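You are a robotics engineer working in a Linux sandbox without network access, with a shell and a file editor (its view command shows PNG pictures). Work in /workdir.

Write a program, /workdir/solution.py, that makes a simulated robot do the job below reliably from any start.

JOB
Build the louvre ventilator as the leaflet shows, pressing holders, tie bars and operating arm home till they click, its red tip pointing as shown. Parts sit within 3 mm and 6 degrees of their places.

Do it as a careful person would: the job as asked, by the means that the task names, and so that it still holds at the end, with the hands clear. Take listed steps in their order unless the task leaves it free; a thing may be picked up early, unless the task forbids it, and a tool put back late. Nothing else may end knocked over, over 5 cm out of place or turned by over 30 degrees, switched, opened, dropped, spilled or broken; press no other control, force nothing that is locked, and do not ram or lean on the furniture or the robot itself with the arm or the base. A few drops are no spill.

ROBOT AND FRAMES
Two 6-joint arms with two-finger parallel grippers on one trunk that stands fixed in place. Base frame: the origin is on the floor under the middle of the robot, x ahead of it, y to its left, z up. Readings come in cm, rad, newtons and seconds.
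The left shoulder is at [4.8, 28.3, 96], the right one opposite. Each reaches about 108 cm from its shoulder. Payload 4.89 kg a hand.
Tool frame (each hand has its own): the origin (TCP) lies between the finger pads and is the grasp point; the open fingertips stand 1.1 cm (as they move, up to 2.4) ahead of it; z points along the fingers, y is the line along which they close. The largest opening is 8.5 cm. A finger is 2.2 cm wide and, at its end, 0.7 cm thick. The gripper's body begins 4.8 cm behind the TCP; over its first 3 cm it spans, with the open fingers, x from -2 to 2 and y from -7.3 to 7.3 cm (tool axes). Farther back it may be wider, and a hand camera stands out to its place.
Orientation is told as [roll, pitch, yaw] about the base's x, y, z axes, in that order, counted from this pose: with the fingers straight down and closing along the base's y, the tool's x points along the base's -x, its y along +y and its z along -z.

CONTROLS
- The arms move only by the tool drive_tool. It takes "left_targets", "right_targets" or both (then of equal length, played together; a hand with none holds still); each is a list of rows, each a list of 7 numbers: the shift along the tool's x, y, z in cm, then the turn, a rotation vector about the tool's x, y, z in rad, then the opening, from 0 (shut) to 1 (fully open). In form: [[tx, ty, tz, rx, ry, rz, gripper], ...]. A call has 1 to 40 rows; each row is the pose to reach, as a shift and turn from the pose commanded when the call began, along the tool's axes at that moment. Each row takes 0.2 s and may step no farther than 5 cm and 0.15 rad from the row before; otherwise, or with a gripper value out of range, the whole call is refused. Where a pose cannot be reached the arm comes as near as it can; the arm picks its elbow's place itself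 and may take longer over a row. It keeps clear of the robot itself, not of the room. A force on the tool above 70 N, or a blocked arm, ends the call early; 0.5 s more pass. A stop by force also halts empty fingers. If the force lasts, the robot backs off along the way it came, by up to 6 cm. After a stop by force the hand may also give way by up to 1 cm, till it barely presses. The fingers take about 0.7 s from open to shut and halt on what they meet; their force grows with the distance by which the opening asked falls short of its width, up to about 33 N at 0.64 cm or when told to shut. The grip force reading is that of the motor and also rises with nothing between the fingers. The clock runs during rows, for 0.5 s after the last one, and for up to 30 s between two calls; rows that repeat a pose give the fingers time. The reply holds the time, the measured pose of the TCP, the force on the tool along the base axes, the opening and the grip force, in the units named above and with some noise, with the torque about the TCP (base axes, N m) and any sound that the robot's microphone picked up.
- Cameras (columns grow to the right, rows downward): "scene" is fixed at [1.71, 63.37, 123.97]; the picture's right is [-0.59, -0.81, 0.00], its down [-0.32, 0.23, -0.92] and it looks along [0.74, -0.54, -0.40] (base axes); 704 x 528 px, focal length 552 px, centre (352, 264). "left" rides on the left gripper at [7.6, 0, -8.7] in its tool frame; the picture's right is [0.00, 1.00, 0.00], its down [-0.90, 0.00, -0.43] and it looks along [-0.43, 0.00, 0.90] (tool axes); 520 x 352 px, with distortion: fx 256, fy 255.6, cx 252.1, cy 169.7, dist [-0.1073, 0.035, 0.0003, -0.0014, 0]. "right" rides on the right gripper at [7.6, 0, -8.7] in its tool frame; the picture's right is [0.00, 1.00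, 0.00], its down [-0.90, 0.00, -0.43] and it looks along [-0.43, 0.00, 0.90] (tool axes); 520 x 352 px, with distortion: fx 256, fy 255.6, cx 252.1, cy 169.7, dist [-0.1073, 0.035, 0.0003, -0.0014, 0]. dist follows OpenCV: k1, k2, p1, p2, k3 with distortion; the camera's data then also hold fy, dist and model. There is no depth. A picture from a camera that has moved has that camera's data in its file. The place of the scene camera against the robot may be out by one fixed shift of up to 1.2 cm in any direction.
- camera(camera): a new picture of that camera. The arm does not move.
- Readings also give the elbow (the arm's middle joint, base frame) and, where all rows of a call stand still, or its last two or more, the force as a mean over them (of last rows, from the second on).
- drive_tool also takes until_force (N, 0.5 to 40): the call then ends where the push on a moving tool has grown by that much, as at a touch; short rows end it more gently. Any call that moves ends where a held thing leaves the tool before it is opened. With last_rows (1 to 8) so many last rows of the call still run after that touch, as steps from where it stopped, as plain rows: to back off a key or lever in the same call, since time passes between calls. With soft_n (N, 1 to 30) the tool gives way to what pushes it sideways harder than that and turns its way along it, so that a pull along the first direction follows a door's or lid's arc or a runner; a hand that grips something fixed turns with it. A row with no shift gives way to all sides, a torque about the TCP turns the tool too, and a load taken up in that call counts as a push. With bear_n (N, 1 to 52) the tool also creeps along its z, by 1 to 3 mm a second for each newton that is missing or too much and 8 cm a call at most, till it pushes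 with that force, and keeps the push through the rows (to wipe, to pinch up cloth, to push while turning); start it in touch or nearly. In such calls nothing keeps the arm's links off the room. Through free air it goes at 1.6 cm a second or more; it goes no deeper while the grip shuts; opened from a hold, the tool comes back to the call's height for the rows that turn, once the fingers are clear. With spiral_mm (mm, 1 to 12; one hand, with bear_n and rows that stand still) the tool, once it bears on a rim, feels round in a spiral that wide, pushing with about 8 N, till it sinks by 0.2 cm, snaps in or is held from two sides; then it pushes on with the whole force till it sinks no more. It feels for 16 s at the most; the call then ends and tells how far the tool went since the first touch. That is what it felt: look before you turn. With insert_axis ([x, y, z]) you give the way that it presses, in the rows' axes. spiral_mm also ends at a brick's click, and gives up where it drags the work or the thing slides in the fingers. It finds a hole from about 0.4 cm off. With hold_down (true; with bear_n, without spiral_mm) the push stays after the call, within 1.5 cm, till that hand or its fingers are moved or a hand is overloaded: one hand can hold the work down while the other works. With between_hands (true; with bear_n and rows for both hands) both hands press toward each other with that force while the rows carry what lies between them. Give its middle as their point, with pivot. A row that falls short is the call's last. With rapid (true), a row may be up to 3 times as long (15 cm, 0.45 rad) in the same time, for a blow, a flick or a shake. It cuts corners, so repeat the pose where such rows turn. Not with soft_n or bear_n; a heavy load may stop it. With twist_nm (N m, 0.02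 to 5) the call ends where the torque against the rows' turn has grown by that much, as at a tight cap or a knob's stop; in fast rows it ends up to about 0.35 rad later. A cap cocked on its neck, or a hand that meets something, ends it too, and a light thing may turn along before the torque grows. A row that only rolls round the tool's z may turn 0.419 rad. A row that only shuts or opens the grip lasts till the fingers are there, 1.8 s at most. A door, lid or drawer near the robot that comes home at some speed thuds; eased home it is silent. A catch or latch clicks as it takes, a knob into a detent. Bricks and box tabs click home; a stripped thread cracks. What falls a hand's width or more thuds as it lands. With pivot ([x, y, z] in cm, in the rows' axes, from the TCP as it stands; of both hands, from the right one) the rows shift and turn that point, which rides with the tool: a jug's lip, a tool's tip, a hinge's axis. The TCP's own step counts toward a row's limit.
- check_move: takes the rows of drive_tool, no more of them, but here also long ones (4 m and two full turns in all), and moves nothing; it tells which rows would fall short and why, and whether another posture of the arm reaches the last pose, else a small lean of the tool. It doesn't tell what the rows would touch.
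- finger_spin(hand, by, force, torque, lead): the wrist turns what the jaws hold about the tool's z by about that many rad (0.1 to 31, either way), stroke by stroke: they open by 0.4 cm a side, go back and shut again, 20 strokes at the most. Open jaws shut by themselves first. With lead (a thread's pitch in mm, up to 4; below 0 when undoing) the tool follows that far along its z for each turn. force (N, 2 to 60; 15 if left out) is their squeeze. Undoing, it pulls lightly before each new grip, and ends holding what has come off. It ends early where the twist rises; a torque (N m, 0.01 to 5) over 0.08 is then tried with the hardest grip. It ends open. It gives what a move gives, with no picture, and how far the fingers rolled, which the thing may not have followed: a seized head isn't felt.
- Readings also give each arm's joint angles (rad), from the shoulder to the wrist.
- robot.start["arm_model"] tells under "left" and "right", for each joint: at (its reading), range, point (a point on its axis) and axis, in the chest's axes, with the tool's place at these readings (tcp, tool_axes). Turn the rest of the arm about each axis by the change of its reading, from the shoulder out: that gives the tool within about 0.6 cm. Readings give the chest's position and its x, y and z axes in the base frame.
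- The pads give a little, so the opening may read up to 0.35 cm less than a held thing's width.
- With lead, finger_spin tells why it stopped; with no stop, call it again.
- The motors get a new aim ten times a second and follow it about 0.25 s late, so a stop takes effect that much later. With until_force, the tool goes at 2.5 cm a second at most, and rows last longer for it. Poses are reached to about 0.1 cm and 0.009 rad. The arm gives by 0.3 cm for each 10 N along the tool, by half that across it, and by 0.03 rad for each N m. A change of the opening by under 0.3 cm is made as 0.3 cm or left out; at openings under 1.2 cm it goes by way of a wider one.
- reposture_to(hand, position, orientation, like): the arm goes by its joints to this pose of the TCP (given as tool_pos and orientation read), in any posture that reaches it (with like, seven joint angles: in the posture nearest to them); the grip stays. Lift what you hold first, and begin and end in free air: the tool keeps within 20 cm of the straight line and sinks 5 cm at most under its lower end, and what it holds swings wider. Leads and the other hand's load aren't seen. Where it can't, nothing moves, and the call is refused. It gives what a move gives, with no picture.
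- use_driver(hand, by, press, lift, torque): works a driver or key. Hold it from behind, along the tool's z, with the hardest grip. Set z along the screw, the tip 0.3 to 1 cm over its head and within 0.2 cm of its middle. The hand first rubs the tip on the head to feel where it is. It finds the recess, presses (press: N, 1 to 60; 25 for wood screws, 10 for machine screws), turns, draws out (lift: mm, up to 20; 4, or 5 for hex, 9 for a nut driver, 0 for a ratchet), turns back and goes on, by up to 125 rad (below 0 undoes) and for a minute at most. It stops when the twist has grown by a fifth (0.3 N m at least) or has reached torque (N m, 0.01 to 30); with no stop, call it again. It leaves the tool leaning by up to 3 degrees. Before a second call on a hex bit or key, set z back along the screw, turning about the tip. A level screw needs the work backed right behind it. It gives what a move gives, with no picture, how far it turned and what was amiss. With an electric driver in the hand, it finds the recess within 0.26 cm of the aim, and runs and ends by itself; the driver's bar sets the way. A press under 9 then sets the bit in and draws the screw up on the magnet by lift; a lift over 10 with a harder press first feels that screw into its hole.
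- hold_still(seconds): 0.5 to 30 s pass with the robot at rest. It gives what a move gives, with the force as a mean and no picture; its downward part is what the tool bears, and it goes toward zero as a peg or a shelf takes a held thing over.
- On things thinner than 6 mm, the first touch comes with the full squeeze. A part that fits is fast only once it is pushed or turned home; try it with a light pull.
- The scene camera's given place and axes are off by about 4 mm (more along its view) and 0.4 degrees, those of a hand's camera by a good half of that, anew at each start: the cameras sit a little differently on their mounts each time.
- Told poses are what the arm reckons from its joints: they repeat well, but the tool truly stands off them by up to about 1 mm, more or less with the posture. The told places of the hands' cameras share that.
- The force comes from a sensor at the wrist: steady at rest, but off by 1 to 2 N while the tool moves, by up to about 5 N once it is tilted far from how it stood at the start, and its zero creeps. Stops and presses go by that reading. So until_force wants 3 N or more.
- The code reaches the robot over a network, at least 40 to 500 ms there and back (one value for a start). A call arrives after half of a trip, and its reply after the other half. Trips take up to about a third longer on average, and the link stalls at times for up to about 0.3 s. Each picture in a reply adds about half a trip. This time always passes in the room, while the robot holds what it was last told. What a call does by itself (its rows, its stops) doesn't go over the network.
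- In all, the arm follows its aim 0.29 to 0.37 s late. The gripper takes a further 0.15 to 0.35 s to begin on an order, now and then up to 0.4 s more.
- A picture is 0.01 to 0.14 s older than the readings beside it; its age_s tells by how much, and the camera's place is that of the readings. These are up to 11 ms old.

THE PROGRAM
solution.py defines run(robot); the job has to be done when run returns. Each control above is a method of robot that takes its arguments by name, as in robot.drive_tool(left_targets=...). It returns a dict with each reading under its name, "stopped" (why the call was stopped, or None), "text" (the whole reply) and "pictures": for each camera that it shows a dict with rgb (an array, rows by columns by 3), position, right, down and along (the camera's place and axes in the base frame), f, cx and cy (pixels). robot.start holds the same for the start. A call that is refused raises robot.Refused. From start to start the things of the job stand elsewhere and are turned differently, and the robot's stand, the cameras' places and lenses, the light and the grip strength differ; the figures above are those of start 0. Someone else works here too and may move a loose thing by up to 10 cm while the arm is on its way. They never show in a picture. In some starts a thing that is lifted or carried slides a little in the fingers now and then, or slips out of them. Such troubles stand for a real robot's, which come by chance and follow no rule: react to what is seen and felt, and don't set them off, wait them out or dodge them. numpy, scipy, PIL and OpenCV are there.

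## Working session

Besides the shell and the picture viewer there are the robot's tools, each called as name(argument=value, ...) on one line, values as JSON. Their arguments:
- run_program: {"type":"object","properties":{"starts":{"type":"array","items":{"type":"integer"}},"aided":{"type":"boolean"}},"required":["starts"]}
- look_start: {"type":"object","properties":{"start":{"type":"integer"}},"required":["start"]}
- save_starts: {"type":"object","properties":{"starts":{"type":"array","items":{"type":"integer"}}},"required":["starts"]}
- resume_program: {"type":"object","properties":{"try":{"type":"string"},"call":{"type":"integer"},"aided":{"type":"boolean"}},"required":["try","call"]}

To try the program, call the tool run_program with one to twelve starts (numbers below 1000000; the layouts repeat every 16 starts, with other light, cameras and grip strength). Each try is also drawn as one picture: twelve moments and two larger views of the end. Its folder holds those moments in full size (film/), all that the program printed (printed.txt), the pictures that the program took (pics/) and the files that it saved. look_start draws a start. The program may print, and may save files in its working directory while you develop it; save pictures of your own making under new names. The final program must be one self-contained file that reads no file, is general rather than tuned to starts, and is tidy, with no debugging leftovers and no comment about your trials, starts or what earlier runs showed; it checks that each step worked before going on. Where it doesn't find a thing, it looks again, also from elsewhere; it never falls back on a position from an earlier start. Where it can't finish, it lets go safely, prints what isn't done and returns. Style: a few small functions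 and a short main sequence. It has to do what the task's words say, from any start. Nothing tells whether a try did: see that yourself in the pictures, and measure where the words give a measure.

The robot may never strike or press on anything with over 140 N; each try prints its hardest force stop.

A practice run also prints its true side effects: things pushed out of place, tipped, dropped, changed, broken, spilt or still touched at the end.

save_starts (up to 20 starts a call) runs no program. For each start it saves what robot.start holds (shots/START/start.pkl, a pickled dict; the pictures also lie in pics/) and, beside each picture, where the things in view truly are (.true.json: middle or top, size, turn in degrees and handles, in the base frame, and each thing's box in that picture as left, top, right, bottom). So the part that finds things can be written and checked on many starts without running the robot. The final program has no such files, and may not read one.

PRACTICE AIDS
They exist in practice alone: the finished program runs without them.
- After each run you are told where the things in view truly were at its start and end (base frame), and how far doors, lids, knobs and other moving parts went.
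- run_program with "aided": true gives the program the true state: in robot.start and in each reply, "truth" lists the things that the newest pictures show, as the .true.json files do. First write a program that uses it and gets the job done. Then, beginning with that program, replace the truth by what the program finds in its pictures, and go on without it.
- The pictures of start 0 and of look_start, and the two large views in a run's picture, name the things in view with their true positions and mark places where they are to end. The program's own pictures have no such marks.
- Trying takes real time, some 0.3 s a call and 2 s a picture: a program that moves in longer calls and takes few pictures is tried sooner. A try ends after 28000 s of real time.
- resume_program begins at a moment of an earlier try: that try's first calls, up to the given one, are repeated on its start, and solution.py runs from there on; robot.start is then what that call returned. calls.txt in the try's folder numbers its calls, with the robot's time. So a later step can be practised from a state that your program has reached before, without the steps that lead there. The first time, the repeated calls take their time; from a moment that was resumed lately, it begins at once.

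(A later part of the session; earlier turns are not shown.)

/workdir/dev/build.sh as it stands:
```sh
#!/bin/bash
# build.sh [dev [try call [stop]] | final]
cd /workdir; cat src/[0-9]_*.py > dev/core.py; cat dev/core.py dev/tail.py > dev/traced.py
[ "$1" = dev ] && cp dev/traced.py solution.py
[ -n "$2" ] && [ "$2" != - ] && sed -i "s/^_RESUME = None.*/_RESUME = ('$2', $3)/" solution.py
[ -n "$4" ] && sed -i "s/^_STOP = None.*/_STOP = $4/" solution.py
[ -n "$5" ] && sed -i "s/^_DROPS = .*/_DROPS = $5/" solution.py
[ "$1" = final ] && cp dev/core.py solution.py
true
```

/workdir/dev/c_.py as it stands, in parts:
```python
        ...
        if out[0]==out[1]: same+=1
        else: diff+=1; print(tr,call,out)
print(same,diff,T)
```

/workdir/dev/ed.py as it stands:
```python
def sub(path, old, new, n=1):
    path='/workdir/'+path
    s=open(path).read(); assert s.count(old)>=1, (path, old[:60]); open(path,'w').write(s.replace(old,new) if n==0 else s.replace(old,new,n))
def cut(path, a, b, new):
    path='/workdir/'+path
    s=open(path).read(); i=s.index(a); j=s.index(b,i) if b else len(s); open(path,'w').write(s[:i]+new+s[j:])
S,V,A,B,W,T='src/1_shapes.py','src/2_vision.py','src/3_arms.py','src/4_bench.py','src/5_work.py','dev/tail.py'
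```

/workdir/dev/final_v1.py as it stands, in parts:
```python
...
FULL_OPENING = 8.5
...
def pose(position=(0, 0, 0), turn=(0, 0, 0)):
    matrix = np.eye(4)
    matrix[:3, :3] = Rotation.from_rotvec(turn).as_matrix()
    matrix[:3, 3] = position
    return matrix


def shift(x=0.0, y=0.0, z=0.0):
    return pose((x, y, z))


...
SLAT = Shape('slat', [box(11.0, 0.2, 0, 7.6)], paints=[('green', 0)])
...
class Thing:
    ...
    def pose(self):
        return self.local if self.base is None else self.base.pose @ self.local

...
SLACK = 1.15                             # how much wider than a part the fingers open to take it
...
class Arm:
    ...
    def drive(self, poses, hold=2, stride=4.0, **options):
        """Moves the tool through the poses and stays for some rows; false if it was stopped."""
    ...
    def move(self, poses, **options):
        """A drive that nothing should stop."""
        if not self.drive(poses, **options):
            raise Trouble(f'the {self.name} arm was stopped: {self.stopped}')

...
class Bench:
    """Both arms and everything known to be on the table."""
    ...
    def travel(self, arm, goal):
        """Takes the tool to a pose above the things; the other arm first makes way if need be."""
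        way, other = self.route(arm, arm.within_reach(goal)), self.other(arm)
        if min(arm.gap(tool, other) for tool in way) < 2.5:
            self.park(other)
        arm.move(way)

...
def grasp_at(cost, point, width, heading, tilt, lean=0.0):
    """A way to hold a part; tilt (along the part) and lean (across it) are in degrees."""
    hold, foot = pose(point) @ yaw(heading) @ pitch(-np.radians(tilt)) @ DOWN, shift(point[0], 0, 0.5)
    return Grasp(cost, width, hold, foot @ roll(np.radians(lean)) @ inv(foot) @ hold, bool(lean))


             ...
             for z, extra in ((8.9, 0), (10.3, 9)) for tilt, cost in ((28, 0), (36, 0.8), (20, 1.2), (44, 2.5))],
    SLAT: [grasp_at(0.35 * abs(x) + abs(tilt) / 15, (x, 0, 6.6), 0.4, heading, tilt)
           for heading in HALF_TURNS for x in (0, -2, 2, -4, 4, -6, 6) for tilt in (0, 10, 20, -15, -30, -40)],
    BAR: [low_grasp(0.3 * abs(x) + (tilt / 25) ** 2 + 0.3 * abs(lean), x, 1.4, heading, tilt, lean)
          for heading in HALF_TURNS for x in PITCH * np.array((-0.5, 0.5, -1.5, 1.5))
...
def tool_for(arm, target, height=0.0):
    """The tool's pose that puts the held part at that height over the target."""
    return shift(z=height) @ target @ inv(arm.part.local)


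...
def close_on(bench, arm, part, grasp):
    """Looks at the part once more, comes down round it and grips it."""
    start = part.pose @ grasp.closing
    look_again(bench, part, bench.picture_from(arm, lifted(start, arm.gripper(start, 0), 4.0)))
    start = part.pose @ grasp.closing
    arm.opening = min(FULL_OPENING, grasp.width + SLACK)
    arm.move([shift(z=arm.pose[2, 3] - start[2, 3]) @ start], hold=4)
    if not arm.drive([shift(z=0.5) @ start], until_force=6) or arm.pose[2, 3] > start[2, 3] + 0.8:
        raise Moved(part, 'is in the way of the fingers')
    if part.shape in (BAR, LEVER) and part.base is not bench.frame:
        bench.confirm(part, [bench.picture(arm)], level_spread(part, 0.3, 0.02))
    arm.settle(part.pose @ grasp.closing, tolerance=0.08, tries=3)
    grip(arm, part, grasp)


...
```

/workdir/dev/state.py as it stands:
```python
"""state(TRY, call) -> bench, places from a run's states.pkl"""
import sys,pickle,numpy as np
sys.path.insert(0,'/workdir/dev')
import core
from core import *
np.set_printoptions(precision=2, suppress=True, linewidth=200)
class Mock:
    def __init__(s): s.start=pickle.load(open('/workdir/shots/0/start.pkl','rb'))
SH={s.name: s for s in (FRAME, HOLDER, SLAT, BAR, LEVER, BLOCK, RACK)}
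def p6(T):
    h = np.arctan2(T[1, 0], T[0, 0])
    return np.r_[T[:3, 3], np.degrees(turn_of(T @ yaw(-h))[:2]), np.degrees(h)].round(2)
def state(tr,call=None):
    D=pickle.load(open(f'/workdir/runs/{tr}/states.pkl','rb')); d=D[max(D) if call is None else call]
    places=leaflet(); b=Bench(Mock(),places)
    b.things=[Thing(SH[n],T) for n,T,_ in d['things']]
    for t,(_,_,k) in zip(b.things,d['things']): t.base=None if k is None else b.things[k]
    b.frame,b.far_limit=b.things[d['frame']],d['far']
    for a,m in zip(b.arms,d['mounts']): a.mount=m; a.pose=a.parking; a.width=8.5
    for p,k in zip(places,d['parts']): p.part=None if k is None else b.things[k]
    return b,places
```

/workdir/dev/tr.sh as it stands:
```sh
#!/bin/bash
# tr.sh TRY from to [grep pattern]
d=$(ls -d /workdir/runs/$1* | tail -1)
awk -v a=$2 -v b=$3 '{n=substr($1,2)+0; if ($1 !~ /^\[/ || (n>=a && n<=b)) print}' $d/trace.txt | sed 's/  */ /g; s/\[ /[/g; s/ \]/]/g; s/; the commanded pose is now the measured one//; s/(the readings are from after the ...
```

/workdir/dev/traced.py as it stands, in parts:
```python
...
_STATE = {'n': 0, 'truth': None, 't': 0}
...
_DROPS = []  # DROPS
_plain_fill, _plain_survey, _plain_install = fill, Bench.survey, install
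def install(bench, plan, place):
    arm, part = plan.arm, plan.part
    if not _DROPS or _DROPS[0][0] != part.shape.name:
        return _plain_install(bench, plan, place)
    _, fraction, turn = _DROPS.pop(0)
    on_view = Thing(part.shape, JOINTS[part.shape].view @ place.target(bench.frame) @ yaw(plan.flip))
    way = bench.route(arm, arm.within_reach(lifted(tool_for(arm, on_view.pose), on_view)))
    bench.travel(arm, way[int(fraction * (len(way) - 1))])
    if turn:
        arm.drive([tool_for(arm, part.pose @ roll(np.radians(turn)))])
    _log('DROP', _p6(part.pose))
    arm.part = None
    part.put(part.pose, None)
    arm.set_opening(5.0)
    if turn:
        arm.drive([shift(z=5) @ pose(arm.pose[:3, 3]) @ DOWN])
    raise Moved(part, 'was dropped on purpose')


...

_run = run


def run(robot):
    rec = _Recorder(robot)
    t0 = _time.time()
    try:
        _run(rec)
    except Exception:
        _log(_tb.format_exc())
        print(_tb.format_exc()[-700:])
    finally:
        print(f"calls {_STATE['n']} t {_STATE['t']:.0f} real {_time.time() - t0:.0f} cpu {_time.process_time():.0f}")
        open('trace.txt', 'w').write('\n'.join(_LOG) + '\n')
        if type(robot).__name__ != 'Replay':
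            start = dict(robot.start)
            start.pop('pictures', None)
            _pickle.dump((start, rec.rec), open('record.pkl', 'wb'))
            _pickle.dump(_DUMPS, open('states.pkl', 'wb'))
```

```bash
cd /workdir/dev && cp final_v1.py core_old.py && python - <<'E'
from ed import *
sub(W,'''    SLAT: [grasp_at(0.35 * abs(x) + abs(tilt) / 15, (x, 0, 6.6), 0.4, heading, tilt)
           for heading in HALF_TURNS for x in (0, -2, 2, -4, 4, -6, 6) for tilt in (0, 10, 20, -15, -30, -40)],
''','''    SLAT: [grasp_at(0.35 * abs(x) + abs(tilt) / 15 + extra, (x, 0, z), 0.4, heading, tilt) for heading in HALF_TURNS
           for z, extra in ((6.6, 0), (8.6, 9)) for x in (0, -2, 2, -4, 4, -6, 6)
           for tilt in (0, 10, 20, -15, -30, -40)],
''')
sub(W,'''    start = part.pose @ grasp.closing
    arm.opening = min(FULL_OPENING, grasp.width + SLACK)
    arm.move([shift(z=arm.pose[2, 3] - start[2, 3]) @ start], hold=4)
    if not arm.drive([shift(z=0.5) @ start], until_force=6) or arm.pose[2, 3] > start[2, 3] + 0.8:
''','''    up = part.pose[:3, 2] if part.upright else np.array((0, 0, 1))
    entry, near = (pose(height * up) @ part.pose @ grasp.closing for height in (3.5, 0.5))
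    arm.opening = min(FULL_OPENING, grasp.width + SLACK)
    arm.move([shift(z=arm.pose[2, 3] - entry[2, 3]) @ entry], hold=4)
    if not arm.drive([entry, near], until_force=6) or arm.pose[2, 3] > near[2, 3] + 0.3:
''')
# dev tail: mixed slat drops
sub(T,'''    _, fraction, turn = _DROPS.pop(0)
''','''    if len(_DROPS[0]) > 4 and bench.places.index(place) < _DROPS[0][4]:
        return _plain_install(bench, plan, place)
    _, fraction, turn, aside, *_ = (*_DROPS.pop(0), 0)
''')
sub(T,'''    bench.travel(arm, way[int(fraction * (len(way) - 1))])
''','''    if aside:
        arm.drive([tool_for(arm, part.pose @ shift(0, aside, 0))])
    else:
        bench.travel(arm, way[int(fraction * (len(way) - 1))])
''')
sub(T,'''    t0 = _time.time()
    try:
''','''    t0 = _time.time()
    if _DROPS == ['mix']:
        rng = np.random.default_rng(int(abs(robot.start['left_tool_pos'][0] * 1000 + robot.start['right_tool_pos'][1] * 77)))
        _DROPS[:] = [('slat', round(rng.uniform(0.1, 0.9), 2), 0, round(rng.choice((0, 0, -0.45, 0.45, -0.25, 0.25)), 2), int(rng.integers(10, 15)))]
        print(_DROPS)
    try:
''')
sub(T,'''_run = run
''','''_plain_look_for = Bench.look_for


def _look_for(bench, *a, **k):
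    try:
        return _plain_look_for(bench, *a, **k)
    except Trouble:
        _STATE['lost'] = _STATE.get('lost', 0) + 1
        if _STATE['lost'] >= 2:
            raise RuntimeError('lost twice')
        raise


Bench.look_for = _look_for
_run = run
''')
E
./build.sh; sed -i "s/^for tr in .*/import glob\nfor tr in [f.split('\/')[-1] for f in sorted(glob.glob('\/workdir\/runs\/035_*'))]+['026_start21','026_start22','027_start33']:/; s/print(tr,call,out)/print(tr,call,place.name,[o and (o[0],o[1],np.round(np.array(o[2])[:3,3],1)) for o in out])/" c_.py; time python c_.py | cut -c1-220
```

```text
270 0 [28.82942292200002, 47.975142755000086]
real	1m18.811s
user	1m18.030s
sys	0m0.248s
```

```bash
cd /workdir && dev/build.sh dev - 0 15 "['mix']" && grep -n -E "^_(RESUME|STOP|DROPS) =" solution.py
```

```text
1627:_RESUME = None  # RESUME
1628:_STOP = 15
1629:_DROPS = ['mix']
```

run_program(starts=[48,49,50,51,52,53,54,55,56,57], aided=true)

```text
start 48: the program ran to its end; ended at 1163 s after 593 calls; force stops 0; side effects: none; picture: runs/038_start48/film.png
truly, at the start (base frame, cm): frosted slat middle [73.7, 53.0, 78.6], turned -98.0 degrees; frosted slat middle [73.1, 49.1, 78.6], turned -98.0 degrees; frosted slat middle [72.5, 45.1, 78.6], turned -98.0 degrees; frosted slat middle [71.9, 41.2, 78.6], turned -98.0 degrees; frosted slat middle [71.3, 37.2, 78.6], turned -98.0 degrees; blade holder middle [65.7, -13.3, 80.0], turned -103.0 degrees; blade holder middle [64.6, -17.8, 80.0], turned -103.0 degrees; blade holder middle [70.5, -14.5, 80.0], turned -103.0 degrees; blade holder middle [69.5, -18.9, 80.0], turned -103.0 degrees; blade holder middle [75.4, -15.6, 80.0], turned -103.0 degrees; blade holder middle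 [74.3, -20.1, 80.0], turned -103.0 degrees; blade holder middle [80.3, -16.7, 80.0], turned -103.0 degrees; blade holder middle [79.2, -21.2, 80.0], turned -103.0 degrees; blade holder middle [85.1, -17.9, 80.0], turned -103.0 degrees; blade holder middle [84.1, -22.4, 80.0], turned -103.0 degrees; tie bar middle [77.5, -27.0, 74.5], turned 0.0 degrees
truly, at the end (base frame, cm): frosted slat middle [77.0, -3.4, 80.4], turned 90.0 degrees; frosted slat middle [77.0, 3.3, 80.4], turned 90.0 degrees; frosted slat middle [76.9, 10.0, 80.4], turned -90.0 degrees; frosted slat middle [77.1, 16.7, 80.4], turned -90.0 degrees; frosted slat middle [77.1, 23.3, 80.4], turned -90.0 degrees; blade holder middle [88.3, 23.4, 80.1], turned -90.0 degrees; blade holder middle [88.3, 16.7, 80.1], turned -90.0 degrees; blade holder middle [88.2, 10.0, 80.1], turned -90.0 degrees; blade holder middle [88.3, 3.3, 80.1], turned -90.0 degrees; blade holder middle [65.7, 23.4, 80.1], turned -90.0 degrees; blade holder middle [88.2, -3.4, 80.1], turned -90.0 degrees; blade holder middle [65.7, 10.0, 80.1], turned -90.0 degrees; blade holder middle [65.8, 16.7, 80.1], turned -90.0 degrees; blade holder middle [65.7, -3.4, 80.1], turned -90.0 degrees; blade holder middle [65.7, 3.3, 80.1], turned -90.0 degrees; tie bar middle [77.5, -27.0, 74.5], turned 0.0 degrees
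[('slat', 0.72, 0, np.float64(0.0), 10)]
Trouble: the slat was dropped on purpose.
calls 593 t 1163 real 1094 cpu 55

start 49: the program ran to its end; ended at 1154 s after 558 calls; force stops 0; side effects: none; picture: runs/038_start49/film.png
truly, at the start (base frame, cm): frosted slat middle [75.6, 48.1, 78.6], turned -80.0 degrees; frosted slat middle [76.3, 44.2, 78.6], turned -80.0 degrees; frosted slat middle [77.1, 40.2, 78.6], turned -80.0 degrees; frosted slat middle [77.8, 36.3, 78.6], turned -80.0 degrees; frosted slat middle [78.5, 32.4, 78.6], turned -80.0 degrees; blade holder middle [70.9, -19.2, 80.0], turned -93.0 degrees; blade holder middle [70.7, -23.8, 80.0], turned -93.0 degrees; blade holder middle [75.9, -19.4, 80.0], turned -93.0 degrees; blade holder middle [75.7, -24.0, 80.0], turned -93.0 degrees; blade holder middle [80.9, -19.7, 80.0], turned -93.0 degrees; blade holder middle [80.7, -24.3, 80.0], turned -93.0 degrees; blade holder middle [85.9, -19.9, 80.0], turned -93.0 degrees; blade holder middle [85.7, -24.5, 80.0], turned -93.0 degrees; blade holder middle [90.9, -20.2, 80.0], turned -93.0 degrees; blade holder middle [90.7, -24.8, 80.0], turned -93.0 degrees; tie bar middle [97.5, -31.3, 74.5], turned 0.0 degrees
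truly, at the end (base frame, cm): frosted slat middle [76.3, 46.1, 79.8], turned -80.0 degrees; frosted slat middle [76.4, 44.0, 78.6], turned -80.0 degrees; frosted slat middle [77.0, 18.3, 80.4], turned -90.0 degrees; frosted slat middle [76.9, 11.6, 80.4], turned -90.0 degrees; frosted slat middle [77.0, 5.0, 80.4], turned -90.0 degrees; blade holder middle [88.3, 18.4, 80.1], turned -90.0 degrees; blade holder middle [88.3, 11.7, 80.1], turned -90.0 degrees; blade holder middle [88.3, -1.7, 80.1], turned -90.0 degrees; blade holder middle [88.3, 5.0, 80.1], turned -90.0 degrees; blade holder middle [65.8, 18.4, 80.1], turned -90.0 degrees; blade holder middle [88.2, -8.4, 80.1], turned -90.0 degrees; blade holder middle [65.7, 5.0, 80.1], turned -90.0 degrees; blade holder middle [65.7, 11.7, 80.1], turned -90.0 degrees; blade holder middle [65.7, -8.4, 80.1], turned -90.0 degrees; blade holder middle [65.7, -1.7, 80.1], turned -90.0 degrees; tie bar middle [97.5, -31.3, 74.5], turned 0.0 degrees
[('slat', 0.51, 0, np.float64(0.25), 10)]
Trouble: the slat was dropped on purpose.
Trouble: no way to bring the slat to its place.
Trouble: no way to bring the slat to its place.
Trouble: no way to bring the slat to its place.
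Trouble: no way to bring the slat to its place.
Trouble: no way to bring the slat to its place.
Trouble: no way to bring the slat to its place.
Trouble: no way to bring the slat to its place.
Stopped: it does not work. Not done: slat 4, slat 5, far tie bar, near tie bar, operating arm
calls 558 t 1154 real 1049 cpu 118

start 50: the program ran to its end; ended at 1311 s after 616 calls; force stops 0; side effects: none; picture: runs/038_start50/film.png
truly, at the start (base frame, cm): frosted slat middle [91.5, 41.6, 78.6], turned -110.0 degrees; frosted slat middle [90.1, 37.8, 78.6], turned -110.0 degrees; frosted slat middle [88.8, 34.0, 78.6], turned -110.0 degrees; frosted slat middle [87.4, 30.3, 78.6], turned -110.0 degrees; frosted slat middle [86.0, 26.5, 78.6], turned -110.0 degrees; blade holder middle [71.3, -26.1, 80.0], turned -92.0 degrees; blade holder middle [71.1, -30.7, 80.0], turned -92.0 degrees; blade holder middle [76.2, -26.3, 80.0], turned -92.0 degrees; blade holder middle [76.1, -30.9, 80.0], turned -92.0 degrees; blade holder middle [81.2, -26.5, 80.0], turned -92.0 degrees; blade holder middle [81.1, -31.1, 80.0], turned -92.0 degrees; blade holder middle [86.2, -26.7, 80.0], turned -92.0 degrees; blade holder middle [86.1, -31.3, 80.0], turned -92.0 degrees; blade holder middle [91.2, -26.9, 80.0], turned -92.0 degrees; blade holder middle [91.1, -31.5, 80.0], turned -92.0 degrees; tie bar middle [77.6, -37.7, 74.5], turned -2.0 degrees
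truly, at the end (base frame, cm): frosted slat middle [77.0, -6.7, 80.4], turned -90.0 degrees; frosted slat middle [77.0, -13.4, 80.4], turned -90.0 degrees; frosted slat middle [77.1, 0.0, 80.4], turned 90.0 degrees; frosted slat middle [77.0, 6.7, 80.4], turned -90.0 degrees; frosted slat middle [77.1, 13.4, 80.4], turned -90.0 degrees; blade holder middle [88.3, 13.4, 80.1], turned -90.0 degrees; blade holder middle [88.3, 6.7, 80.1], turned -90.0 degrees; blade holder middle [88.3, -6.7, 80.1], turned -90.0 degrees; blade holder middle [88.4, 0.0, 80.1], turned -90.0 degrees; blade holder middle [65.8, 13.4, 80.1], turned -90.0 degrees; blade holder middle [88.3, -13.4, 80.1], turned -90.0 degrees; blade holder middle [65.8, 0.0, 80.1], turned -90.0 degrees; blade holder middle [65.7, 6.7, 80.1], turned -90.0 degrees; blade holder middle [65.8, -13.4, 80.1], turned -90.0 degrees; blade holder middle [65.8, -6.7, 80.1], turned -90.0 degrees; tie bar middle [77.6, -37.7, 74.5], turned -2.0 degrees
[('slat', 0.87, 0, np.float64(-0.25), 13)]
Trouble: the slat was dropped on purpose.
Trouble: the slat has slipped out of the fingers.
calls 616 t 1311 real 1175 cpu 55

start 51: the program ran to its end; ended at 832 s after 402 calls; force stops 0; side effects: none; picture: runs/038_start51/film.png
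truly, at the start (base frame, cm): frosted slat middle [91.4, 39.3, 78.6], turned -105.0 degrees; frosted slat middle [90.3, 35.4, 78.6], turned -105.0 degrees; frosted slat middle [89.3, 31.6, 78.6], turned -105.0 degrees; frosted slat middle [88.2, 27.7, 78.6], turned -105.0 degrees; frosted slat middle [87.2, 23.9, 78.6], turned -105.0 degrees; blade holder middle [73.9, -30.2, 80.0], turned -95.0 degrees; blade holder middle [73.5, -34.8, 80.0], turned -95.0 degrees; blade holder middle [78.9, -30.7, 80.0], turned -95.0 degrees; blade holder middle [78.5, -35.3, 80.0], turned -95.0 degrees; blade holder middle [83.9, -31.2, 80.0], turned -95.0 degrees; blade holder middle [83.5, -35.8, 80.0], turned -95.0 degrees; blade holder middle [88.9, -31.6, 80.0], turned -95.0 degrees; blade holder middle [88.4, -36.2, 80.0], turned -95.0 degrees; blade holder middle [93.8, -32.1, 80.0], turned -95.0 degrees; blade holder middle [93.4, -36.7, 80.0], turned -95.0 degrees; tie bar middle [83.2, -42.5, 74.5], turned -4.0 degrees
truly, at the end (base frame, cm): frosted slat middle [91.4, 39.6, 78.6], turned -104.0 degrees; frosted slat middle [90.4, 35.7, 78.6], turned -104.0 degrees; frosted slat middle [89.4, 31.8, 78.6], turned -104.0 degrees; frosted slat middle [83.5, 17.5, 76.0], turned 89.0 degrees; frosted slat middle [77.6, 8.3, 80.4], turned -91.0 degrees; blade holder middle [88.9, 1.6, 80.1], turned -90.0 degrees; blade holder middle [88.8, 8.2, 80.1], turned -91.0 degrees; blade holder middle [88.8, -11.8, 80.1], turned -90.0 degrees; blade holder middle [88.8, -5.1, 80.1], turned -90.0 degrees; blade holder middle [66.3, 8.4, 80.1], turned -90.0 degrees; blade holder middle [88.8, -18.5, 80.1], turned -90.0 degrees; blade holder middle [66.3, -5.0, 80.1], turned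 -90.0 degrees; blade holder middle [66.3, 1.7, 80.1], turned -90.0 degrees; blade holder middle [66.2, -18.4, 80.1], turned -90.0 degrees; blade holder middle [66.2, -11.7, 80.1], turned -90.0 degrees; tie bar middle [83.2, -42.5, 74.5], turned -4.0 degrees
[('slat', 0.68, 0, np.float64(0.0), 11)]
Trouble: the slat was dropped on purpose.
Trouble: no room to set the slat down.
Trouble: no room to set the slat down.
Trouble: no room to set the slat down.
Trouble: no room to set the slat down.
Trouble: no room to set the slat down.
Trouble: no room to set the slat down.
Stopped: it does not work. Not done: slat 2, slat 3, slat 4, slat 5, far tie bar, near tie bar, operating arm
calls 402 t 832 real 768 cpu 74

start 52: the program ran to its end; ended at 952 s after 480 calls; force stops 0; side effects: none; picture: runs/038_start52/film.png
truly, at the start (base frame, cm): frosted slat middle [89.3, 35.1, 78.6], turned -116.0 degrees; frosted slat middle [87.6, 31.5, 78.6], turned -116.0 degrees; frosted slat middle [85.9, 27.9, 78.6], turned -116.0 degrees; frosted slat middle [84.1, 24.3, 78.6], turned -116.0 degrees; frosted slat middle [82.4, 20.7, 78.6], turned -116.0 degrees; blade holder middle [70.2, -30.1, 80.0], turned -85.0 degrees; blade holder middle [70.6, -34.7, 80.0], turned -85.0 degrees; blade holder middle [75.1, -29.6, 80.0], turned -85.0 degrees; blade holder middle [75.6, -34.2, 80.0], turned -85.0 degrees; blade holder middle [80.1, -29.2, 80.0], turned -85.0 degrees; blade holder middle [80.5, -33.7, 80.0], turned -85.0 degrees; blade holder middle [85.1, -28.7, 80.0], turned -85.0 degrees; blade holder middle [85.5, -33.3, 80.0], turned -85.0 degrees; blade holder middle [90.1, -28.2, 80.0], turned -85.0 degrees; blade holder middle [90.5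, -32.8, 80.0], turned -85.0 degrees; tie bar middle [81.2, -51.2, 74.5], turned -10.0 degrees
truly, at the end (base frame, cm): frosted slat middle [89.3, 35.1, 78.6], turned -116.0 degrees; frosted slat middle [80.8, -1.5, 78.8], turned -101.0 degrees; frosted slat middle [76.9, -5.1, 80.4], turned -90.0 degrees; frosted slat middle [77.0, 1.8, 80.4], turned -89.0 degrees; frosted slat middle [77.0, 8.3, 80.4], turned -90.0 degrees; blade holder middle [88.2, 1.9, 80.1], turned -90.0 degrees; blade holder middle [88.2, 8.4, 80.1], turned -90.0 degrees; blade holder middle [88.3, -11.7, 80.1], turned -90.0 degrees; blade holder middle [88.3, -5.1, 80.1], turned -90.0 degrees; blade holder middle [65.8, 8.4, 80.1], turned -90.0 degrees; blade holder middle [88.3, -18.4, 80.1], turned -90.0 degrees; blade holder middle [65.7, -5.1, 80.1], turned -90.0 degrees; blade holder middle [65.7, 1.7, 80.1], turned -90.0 degrees; blade holder middle [65.7, -18.4, 80.2], turned -90.0 degrees; blade holder middle [65.7, -11.7, 80.1], turned -90.0 degrees; tie bar middle [81.2, -51.2, 74.5], turned -10.0 degrees
[('slat', 0.71, 0, np.float64(0.0), 13)]
Trouble: the slat was dropped on purpose.
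Trouble: no room to set the slat down.
Trouble: no room to set the slat down.
Trouble: no room to set the slat down.
Trouble: no room to set the slat down.
Trouble: no room to set the slat down.
Trouble: no room to set the slat down.
Stopped: it does not work. Not done: slat 4, slat 5, far tie bar, near tie bar, operating arm
calls 480 t 952 real 893 cpu 83

start 53: the program ran to its end; ended at 1060 s after 576 calls; force stops 0; side effects: none; picture: runs/038_start53/film.png
truly, at the start (base frame, cm): frosted slat middle [82.8, 41.2, 78.6], turned -68.0 degrees; frosted slat middle [84.3, 37.4, 78.6], turned -68.0 degrees; frosted slat middle [85.8, 33.7, 78.6], turned -68.0 degrees; frosted slat middle [87.3, 30.0, 78.6], turned -68.0 degrees; frosted slat middle [88.8, 26.3, 78.6], turned -68.0 degrees; blade holder middle [75.4, -23.8, 80.0], turned -87.0 degrees; blade holder middle [75.7, -28.4, 80.0], turned -87.0 degrees; blade holder middle [80.4, -23.6, 80.0], turned -87.0 degrees; blade holder middle [80.7, -28.1, 80.0], turned -87.0 degrees; blade holder middle [85.4, -23.3, 80.0], turned -87.0 degrees; blade holder middle [85.7, -27.9, 80.0], turned -87.0 degrees; blade holder middle [90.4, -23.1, 80.0], turned -87.0 degrees; blade holder middle [90.7, -27.7, 80.0], turned -87.0 degrees; blade holder middle [95.4, -22.8, 80.0], turned -87.0 degrees; blade holder middle [95.7, -27.4, 80.0], turned -87.0 degrees; tie bar middle [87.0, -35.4, 74.5], turned 175.0 degrees
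truly, at the end (base frame, cm): frosted slat middle [77.0, 13.3, 80.4], turned -90.0 degrees; frosted slat middle [77.1, 6.6, 80.4], turned -90.0 degrees; frosted slat middle [77.1, -0.1, 80.4], turned -90.0 degrees; frosted slat middle [77.1, -13.5, 80.4], turned 90.0 degrees; frosted slat middle [77.0, -6.8, 80.4], turned -90.0 degrees; blade holder middle [88.3, 13.4, 80.1], turned -90.0 degrees; blade holder middle [88.3, 6.7, 80.1], turned -90.0 degrees; blade holder middle [88.3, -6.7, 80.1], turned -90.0 degrees; blade holder middle [88.3, 0.0, 80.1], turned -90.0 degrees; blade holder middle [65.6, 13.3, 80.1], turned -90.0 degrees; blade holder middle [88.3, -13.4, 80.1], turned -90.0 degrees; blade holder middle [65.8, -0.1, 80.2], turned -90.0 degrees; blade holder middle [65.7, 6.6, 80.1], turned -90.0 degrees; blade holder middle [65.7, -13.5, 80.1], turned -90.0 degrees; blade holder middle [65.8, -6.8, 80.1], turned -90.0 degrees; tie bar middle [87.0, -35.4, 74.5], turned 175.0 degrees
[('slat', 0.73, 0, np.float64(-0.45), 13)]
Trouble: the slat was dropped on purpose.
calls 576 t 1060 real 1002 cpu 55

start 54: the program ran to its end; ended at 1184 s after 563 calls; force stops 0; side effects: none; picture: runs/038_start54/film.png
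truly, at the start (base frame, cm): frosted slat middle [84.0, 54.7, 78.6], turned -85.0 degrees; frosted slat middle [84.4, 50.7, 78.6], turned -85.0 degrees; frosted slat middle [84.7, 46.7, 78.6], turned -85.0 degrees; frosted slat middle [85.0, 42.7, 78.6], turned -85.0 degrees; frosted slat middle [85.3, 38.8, 78.6], turned -85.0 degrees; blade holder middle [75.4, -7.7, 80.0], turned -94.0 degrees; blade holder middle [75.1, -12.2, 80.0], turned -94.0 degrees; blade holder middle [80.4, -8.0, 80.0], turned -94.0 degrees; blade holder middle [80.1, -12.6, 80.0], turned -94.0 degrees; blade holder middle [85.4, -8.3, 80.0], turned -94.0 degrees; blade holder middle [85.1, -12.9, 80.0], turned -94.0 degrees; blade holder middle [90.4, -8.6, 80.0], turned -94.0 degrees; blade holder middle [90.1, -13.2, 80.0], turned -94.0 degrees; blade holder middle [95.4, -9.0, 80.0], turned -94.0 degrees; blade holder middle [95.1, -13.6, 80.0], turned -94.0 degrees; tie bar middle [106.6, -23.2, 74.5], turned -6.0 degrees
truly, at the end (base frame, cm): frosted slat middle [77.8, 14.9, 80.4], turned -90.0 degrees; frosted slat middle [77.7, 21.6, 80.4], turned -90.0 degrees; frosted slat middle [77.8, 28.3, 80.4], turned -90.0 degrees; frosted slat middle [85.4, 40.5, 79.8], turned -85.0 degrees; frosted slat middle [85.5, 38.5, 78.6], turned -85.0 degrees; blade holder middle [89.0, 28.4, 80.1], turned -89.0 degrees; blade holder middle [89.0, 21.7, 80.1], turned -89.0 degrees; blade holder middle [89.1, 14.9, 80.1], turned -90.0 degrees; blade holder middle [89.1, 8.3, 80.1], turned -90.0 degrees; blade holder middle [66.4, 28.3, 80.1], turned -90.0 degrees; blade holder middle [89.2, 1.6, 80.1], turned -90.0 degrees; blade holder middle [66.5, 14.9, 80.1], turned -90.0 degrees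; blade holder middle [66.5, 21.6, 80.1], turned -90.0 degrees; blade holder middle [66.5, 1.5, 80.1], turned -90.0 degrees; blade holder middle [66.4, 8.2, 80.1], turned -90.0 degrees; tie bar middle [106.6, -23.2, 74.5], turned -6.0 degrees
[('slat', 0.22, 0, np.float64(0.25), 12)]
Trouble: the slat was dropped on purpose.
Trouble: no way to bring the slat to its place.
Trouble: no way to bring the slat to its place.
Trouble: no way to bring the slat to its place.
Trouble: no way to bring the slat to its place.
Trouble: no way to bring the slat to its place.
Trouble: no way to bring the slat to its place.
Trouble: no way to bring the slat to its place.
Stopped: it does not work. Not done: slat 4, slat 5, far tie bar, near tie bar, operating arm
calls 563 t 1184 real 1072 cpu 111

start 55: the program ran to its end; ended at 591 s after 234 calls; force stops 0; side effects: none; picture: runs/038_start55/film.png
truly, at the start (base frame, cm): frosted slat middle [80.2, 41.6, 78.6], turned -86.0 degrees; frosted slat middle [80.5, 37.6, 78.6], turned -86.0 degrees; frosted slat middle [80.8, 33.6, 78.6], turned -86.0 degrees; frosted slat middle [81.0, 29.6, 78.6], turned -86.0 degrees; frosted slat middle [81.3, 25.6, 78.6], turned -86.0 degrees; blade holder middle [76.4, -26.4, 80.0], turned -86.0 degrees; blade holder middle [76.7, -31.0, 80.0], turned -86.0 degrees; blade holder middle [81.4, -26.1, 80.0], turned -86.0 degrees; blade holder middle [81.7, -30.6, 80.0], turned -86.0 degrees; blade holder middle [86.3, -25.7, 80.0], turned -86.0 degrees; blade holder middle [86.7, -30.3, 80.0], turned -86.0 degrees; blade holder middle [91.3, -25.3, 80.0], turned -86.0 degrees; blade holder middle [91.7, -29.9, 80.0], turned -86.0 degrees; blade holder middle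 [96.3, -24.9, 80.0], turned -86.0 degrees; blade holder middle [96.7, -29.5, 80.0], turned -86.0 degrees; tie bar middle [87.2, -36.9, 74.5], turned 0.0 degrees
truly, at the end (base frame, cm): frosted slat middle [80.2, 41.6, 78.6], turned -86.0 degrees; frosted slat middle [80.5, 37.6, 78.6], turned -86.0 degrees; frosted slat middle [80.8, 33.6, 78.6], turned -86.0 degrees; frosted slat middle [81.0, 29.6, 78.6], turned -86.0 degrees; frosted slat middle [81.3, 25.6, 78.6], turned -86.0 degrees; blade holder middle [89.0, 6.7, 80.1], turned -90.0 degrees; blade holder middle [89.0, 13.4, 80.1], turned -90.0 degrees; blade holder middle [81.4, -26.1, 80.0], turned -86.0 degrees; blade holder middle [89.0, 0.0, 80.1], turned -89.0 degrees; blade holder middle [86.3, -25.7, 80.0], turned -86.0 degrees; blade holder middle [86.7, -30.3, 80.0], turned -86.0 degrees; blade holder middle [91.3, -25.3, 80.0], turned -86.0 degrees; blade holder middle [91.7, -29.9, 80.0], turned -86.0 degrees; blade holder middle [96.3, -24.9, 80.0], turned -86.0 degrees; blade holder middle [96.7, -29.5, 80.0], turned -86.0 degrees; tie bar middle [87.2, -36.9, 74.5], turned 0.0 degrees
[('slat', 0.59, 0, np.float64(0.45), 13)]
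Trouble: the holder is not where it was.
Trouble: cannot find the holder.
cent call last):
  File "solution.py", line 1711, in run
    _run(rec)
    ~~~~^^^^^
  File "solution.py", line 1503, in run
    persist(bench, fill, place)
    ~~~~~~~^^^^^^^^^^^^^^^^^^^^
  File "solution.py", line 1488, in persist
    clear_up(bench)
    ~~~~~~~~^^^^^^^
  File "solution.py", line 1421, in clear_up
    bench.find_again(thing)
    ~~~~~~~~~~~~~~~~^^^^^^^
  File "solution.py", line 882, in find_again
    self.look_for(thing, pictures, (x - half, x + half, y - half, y + half), is_part)
    ~~~~~~~~~~~~~^^^^^^^^^^^^^^^^^^^^^^^^^^^^^^^^^^^^^^^^^^^^^^^^^^^^^^^^^^^^^^^^^^^^
  File "solution.py", line 1695, in _look_for
    raise RuntimeError('lost twice')
RuntimeError: lost twice

calls 234 t 590 real 743 cpu 313

start 56: the program ran to its end; ended at 784 s after 397 calls; force stops 0; side effects: none; picture: runs/038_start56/film.png
truly, at the start (base frame, cm): frosted slat middle [80.0, 47.0, 78.6], turned -69.0 degrees; frosted slat middle [81.4, 43.2, 78.6], turned -69.0 degrees; frosted slat middle [82.9, 39.5, 78.6], turned -69.0 degrees; frosted slat middle [84.3, 35.8, 78.6], turned -69.0 degrees; frosted slat middle [85.8, 32.0, 78.6], turned -69.0 degrees; blade holder middle [70.5, -21.4, 80.0], turned -84.0 degrees; blade holder middle [71.0, -26.0, 80.0], turned -84.0 degrees; blade holder middle [75.5, -20.9, 80.0], turned -84.0 degrees; blade holder middle [76.0, -25.5, 80.0], turned -84.0 degrees; blade holder middle [80.5, -20.4, 80.0], turned -84.0 degrees; blade holder middle [80.9, -24.9, 80.0], turned -84.0 degrees; blade holder middle [85.4, -19.8, 80.0], turned -84.0 degrees; blade holder middle [85.9, -24.4, 80.0], turned -84.0 degrees;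 blade holder middle [90.4, -19.3, 80.0], turned -84.0 degrees; blade holder middle [90.9, -23.9, 80.0], turned -84.0 degrees; tie bar middle [77.5, -32.0, 74.5], turned 0.0 degrees
truly, at the end (base frame, cm): frosted slat middle [77.0, 18.3, 80.4], turned -90.0 degrees; frosted slat middle [78.9, 25.0, 76.9], turned -90.0 degrees; frosted slat middle [82.9, 39.5, 78.6], turned -69.0 degrees; frosted slat middle [84.3, 35.8, 78.6], turned -69.0 degrees; frosted slat middle [85.7, 32.2, 78.6], turned -69.0 degrees; blade holder middle [88.3, 18.4, 80.1], turned -90.0 degrees; blade holder middle [88.3, 5.0, 80.1], turned -90.0 degrees; blade holder middle [88.3, 11.7, 80.1], turned -90.0 degrees; blade holder middle [88.3, -1.7, 80.1], turned -90.0 degrees; blade holder middle [65.7, 18.4, 80.1], turned -90.0 degrees; blade holder middle [88.2, -8.4, 80.1], turned -90.0 degrees; blade holder middle [65.7, 5.0, 80.1], turned -90.0 degrees; blade holder middle [65.7, 11.7, 80.1], turned -90.0 degrees; blade holder middle [65.6, -8.4, 80.2], turned -90.0 degrees; blade holder middle [65.7, -1.7, 80.1], turned -90.0 degrees; tie bar middle [77.5, -32.0, 74.5], turned 0.0 degrees
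[('slat', 0.49, 0, np.float64(0.0), 11)]
Trouble: the slat was dropped on purpose.
Trouble: no room to set the slat down.
Trouble: no room to set the slat down.
Trouble: no room to set the slat down.
Trouble: no room to set the slat down.
Trouble: no room to set the slat down.
Trouble: no room to set the slat down.
Stopped: it does not work. Not done: slat 2, slat 3, slat 4, slat 5, far tie bar, near tie bar, operating arm
calls 397 t 784 real 707 cpu 42

start 57: the program ran to its end; ended at 1263 s after 585 calls; force stops 0; side effects: none; picture: runs/038_start57/film.png
truly, at the start (base frame, cm): frosted slat middle [69.6, 43.1, 78.6], turned -84.0 degrees; frosted slat middle [70.0, 39.1, 78.6], turned -84.0 degrees; frosted slat middle [70.5, 35.1, 78.6], turned -84.0 degrees; frosted slat middle [70.9, 31.2, 78.6], turned -84.0 degrees; frosted slat middle [71.3, 27.2, 78.6], turned -84.0 degrees; blade holder middle [69.2, -25.8, 80.0], turned -88.0 degrees; blade holder middle [69.4, -30.4, 80.0], turned -88.0 degrees; blade holder middle [74.2, -25.7, 80.0], turned -88.0 degrees; blade holder middle [74.4, -30.3, 80.0], turned -88.0 degrees; blade holder middle [79.2, -25.5, 80.0], turned -88.0 degrees; blade holder middle [79.4, -30.1, 80.0], turned -88.0 degrees; blade holder middle [84.2, -25.4, 80.0], turned -88.0 degrees; blade holder middle [84.4, -30.0, 80.0], turned -88.0 degrees; blade holder middle [89.2, -25.2, 80.0], turned -88.0 degrees; blade holder middle [89.4, -29.8, 80.0], turned -88.0 degrees; tie bar middle [75.3, -46.0, 74.5], turned -45.0 degrees
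truly, at the end (base frame, cm): frosted slat middle [76.9, 13.4, 80.4], turned -90.0 degrees; frosted slat middle [76.9, 0.0, 80.4], turned -90.0 degrees; frosted slat middle [76.9, -6.6, 80.4], turned -90.0 degrees; frosted slat middle [76.8, -13.4, 80.4], turned -90.0 degrees; frosted slat middle [76.9, 6.8, 80.4], turned -90.0 degrees; blade holder middle [88.2, 13.4, 80.1], turned -90.0 degrees; blade holder middle [88.3, 6.7, 80.1], turned -90.0 degrees; blade holder middle [88.2, -6.7, 80.1], turned -90.0 degrees; blade holder middle [88.2, 0.0, 80.1], turned -90.0 degrees; blade holder middle [65.7, 13.4, 80.1], turned -90.0 degrees; blade holder middle [88.1, -13.4, 80.1], turned -90.0 degrees; blade holder middle [65.7, 0.0, 80.1], turned -90.0 degrees; blade holder middle [65.7, 6.7, 80.1], turned -90.0 degrees; blade holder middle [65.6, -13.3, 80.1], turned -90.0 degrees; blade holder middle [65.6, -6.7, 80.1], turned -90.0 degrees; tie bar middle [75.3, -46.0, 74.5], turned -45.0 degrees
[('slat', 0.12, 0, np.float64(0.0), 11)]
Trouble: the slat was dropped on purpose.
calls 585 t 1263 real 1171 cpu 83
```

```bash
cd /workdir && dev/tr.sh 038_start55 125 175 '.' 230 | tail -70
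```

```text
[141] fit holder p2/2 n169 s0.76 w0.65 [88.93 -0.02 74.6 0.06 0.12 0.22] d [0. -0. -0. 0.06 -0.11 -0.] ERR [-0.06 -0.03 -0.] 0
[141] is_seated True 0.0s
[141] FILLED holder 3 [88.93 -0.02 74.6 0.06 0.12 0.22] t 286
[141] choose ('right', array([81.29, -26.05, 74.5 , 0. , 0. , 4.53]), 'hold', array([0. , 0. , 8.9, 0. , -28. , 0.]), 0.0) 0.0s
[142] drive r [81.25 -26.01 89.73 2.18 -28.22 4.41] miss [-0.04 0.04 0.08] F [-0.7 -0.1 -0.3] [-0.02 -0.11 0.] w 8.53 
[143] fit block p1/1 n635 s0.57 w0.51 [86.49 -27.99 74. 0. 0. 4.44] d [0.03 -0.04 0. 0. 0. -0.09] 
[143] fit holder p1/1 n131 s0.64 w0.29 [81.35 -26.08 74.5 0. 0. 4.56] d [0.02 0.01 0. 0. 0. 0.12] ERR [-0.05 0.02 0.] 0
[143] !! take Moved the holder is not where it was
[143] !! fill Moved the holder is not where it was
[144] drive r [84.72 -25.76 101.11 2. 1.44 -51.68] miss [-0.02 0.02 -0.01] F [0.2 0.3 -0.5] [-0.02 0.03 -0.03] w 8.53 
[146] drive r [83.65 -28. 101.12 -0.17 2.69 -0.11] miss [-0.02 -0.01 -0.] F [0.3 0.9 -0.2] [-0.12 0.06 -0.01] w 8.53 
[148] drive r [85.78 -30.72 101.09 -2.55 0.87 74.77] miss [0.04 -0.01 -0.03] F [-0.1 0.7 -0.1] [-0.1 -0.01 -0.01] w 8.53 
[149] fit block p3/3 n2253 s0.52 w0.50 [86.47 -27.99 74. 0. 0. 4.57] d [0.08 0.09 0. 0. 0. -0.39] 
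[149] locate block True [86.47 -27.99 74. 0. 0. 4.57] 1.7s
[151] drive r [79.49 -23.86 101.07 2.12 1.39 -51.51] miss [-0.06 0.03 -0.05] F [0.4 -0.3 0.1] [0.05 0.06 -0.02] w 8.53 
[153] drive r [78.5 -26.13 101.17 0.22 2.52 0.23] miss [0.02 -0.03 0.05] F [0.5 0.8 -0.1] [-0.11 0.09 -0.02] w 8.53 
[155] drive r [80.57 -28.73 101.11 -2.57 1.02 74.2] miss [0.02 0.09 -0.01] F [0. 1.1 0.5] [-0.15 0. 0.] w 8.53 
[156] fit holder p3/3 n184 s0.19 w0.14 [76.11 -26.63 74.7 -0.11 0.51 4.58] d [-0.21 -0.13 0.2 -0.11 0.51 0.01] 
[156] fit holder p3/3 n153 s0.25 w0.18 [76.89 -31.21 74.54 -0.8 -0.56 4.57] d [0.21 -0.13 0.04 -0.8 -0.56 -0.] 
[156] fit holder p3/3 n307 s0.54 w0.47 [81.31 -26.07 74.6 -0.07 -0.02 4.76] d [0.01 0.03 0.1 -0.07 -0.02 0.19] ERR [-0.09 0.04 0.1] 0
[156] fit holder p3/3 n264 s0.24 w0.21 [81.87 -30.82 74.49 -0.35 -0.67 4.55] d [0.2 -0.14 -0.01 -0.35 -0.67 -0.02] 
[156] fit holder p3/3 n326 s0.27 w0.23 [89.19 -7.06 74.42 -0.81 0.4 0.16] d [0.23 -0.33 -0.18 -0.81 0.17 -0.06] 
[156] fit holder p3/3 n288 s0.31 w0.28 [89.21 -13.78 74.41 -0.68 -0.27 0.19] d [0.23 -0.36 -0.19 -0.68 -0.5 -0.03] 
[156] fit holder p0/3 n0 s0.00 w0.00 [66.28 13.29 74.6 0. -0.23 0.22] d [0. 0. 0. 0. -0. 0.] 
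[156] fit holder p1/3 n23 s0.78 w0.69 [66.59 6.68 74.84 -0.01 -0.14 0.19] d [0.29 0.09 0.24 -0.01 0.09 -0.03] 
[156] fit holder p1/3 n67 s0.40 w0.34 [66.6 -0.22 74.2 -0.14 -0.34 0.27] d [0.27 -0.11 -0.4 -0.15 -0.11 0.05] 
[156] fit holder p2/3 n111 s0.41 w0.37 [66.67 -6.65 74.72 0.07 0.4 0.25] d [0.31 0.17 0.12 0.07 0.63 0.02] 
[156] fit holder p2/3 n204 s0.30 w0.25 [66.03 -13.85 74.41 -0.34 0.04 0.27] d [-0.35 -0.34 -0.19 -0.35 0.27 0.05] 
[156] seen_seated False [81.31 -26.1 74.5 0. 0. 4.57] 0.5s
[156] fit holder p2/3 n224 s0.55 w0.50 [67.2 -15.5 78.12 -97.22 1.7 -179.4] d [-0.04 0.39 0.14 -0.97 3.62 -0.84] 
[156] fit holder p2/3 n167 s0.54 w0.39 [67.09 -2.85 78.03 95.54 3.61 0.4] d [0.39 0.62 0.04 -0.87 3.86 -3.98] 
[156] fit holder p2/3 n156 s0.54 w0.41 [67.41 -11.32 80.53 -110.19 0.68 -178.97] d [-0.15 0.29 0.18 -0.86 3.98 3.99] 
[156] fit holder p2/3 n197 s0.50 w0.38 [67.58 -16.29 81.73 -116.95 -1.28 -178.26] d [-0.32 -0.47 0.21 -1.09 3.58 -3.85] 
[156] fit holder p2/3 n144 s0.55 w0.47 [67.49 -4.43 81.58 117.05 -1.42 -1.45] d [-1.22 0.16 0.06 1.12 2.39 5.56] 
[156] locate holder False [81.31 -26.1 74.5 0. 0. 4.57] 21.5s
[158] drive l [56.95 43.99 110.05 -0. 0.29 0.17] miss [-0.05 -0.01 0.05] F [0.4 -0.2 -0.1] [0.02 0.04 0.] w 8.53 
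[160] drive l [77.01 42.07 109.99 0.11 -0.06 0.23] miss [0.01 0.07 -0.01] F [-0.5 -0.5 -0.1] [0.06 -0.06 0.] w 8.53 
[162] drive l [74.91 13.94 110.08 -0.06 -0.17 -0.17] miss [-0.09 -0.06 0.08] F [0.4 0.4 -0.1] [-0.06 0.06 0.01] w 8.53 
[164] drive l [56.98 14.06 110.02 -0.06 -0.17 -0.17] miss [-0.02 0.06 0.02] F [0.3 -0.2 0.] [0.02 0.04 0.] w 8.53 
[166] drive r [56.98 -44.02 109.89 0. -0.23 0.23] miss [-0.02 -0.02 -0.11] F [0.4 0.5 -0.1] [-0.06 0.07 -0.02] w 8.53 
[168] drive r [77.01 -42.04 110.02 -0.11 0. -0.29] miss [0.01 -0.04 0.02] F [-0.1 0.3 -0.1] [-0.06 -0.02 -0.02] w 8.53 
[170] drive r [74.89 -14.02 110.03 -0.29 -0. 0.17] miss [-0.11 -0.02 0.03] F [0.5 0.1 0.1] [-0.01 0.07 0.] w 8.53 
[172] drive r [57.04 -13.99 109.97 0.23 0.17 0.17] miss [0.04 0.01 -0.03] F [0.1 0.3 0.1] [-0.02 0.01 0.] w 8.53 
[173] locate holder False [81.31 -26.1 74.5 0. 0. 4.57] 60.4s
[174] drive l [52.89 43.96 110.03 0.11 0.4 0.17] miss [-0.11 -0.04 0.03] F [0.1 0.3 0.8] [-0.06 0. 0.] w 8.53 
 File "solution.py", line 1691, in _look_for
 return _plain_look_for(bench, *a, **k)
 File "solution.py", line 860, in look_for
 raise Trouble(f'cannot find the {thing.shape.name}')
<run_path>.Trouble: cannot find the holder
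During handling of the above exception, another exception occurred:
Traceback (most recent call last):
 File "solution.py", line 1711, in run
 _run(rec)
 ~~~~^^^^^
 File "solution.py", line 1503, in run
 persist(bench, fill, place)
 ~~~~~~~^^^^^^^^^^^^^^^^^^^^
 File "solution.py", line 1488, in persist
 clear_up(bench)
 ~~~~~~~~^^^^^^^
 File "solution.py", line 1421, in clear_up
 bench.find_again(thing)
 ~~~~~~~~~~~~~~~~^^^^^^^
 File "solution.py", line 882, in find_again
 self.look_for(thing, pictures, (x - half, x + half, y - half, y + half), is_part)
 ~~~~~~~~~~~~~^^^^^^^^^^^^^^^^^^^^^^^^^^^^^^^^^^^^^^^^^^^^^^^^^^^^^^^^^^^^^^^^^^^^
 File "solution.py", line 1695, in _look_for
 raise RuntimeError('lost twice')
RuntimeError: lost twice
```

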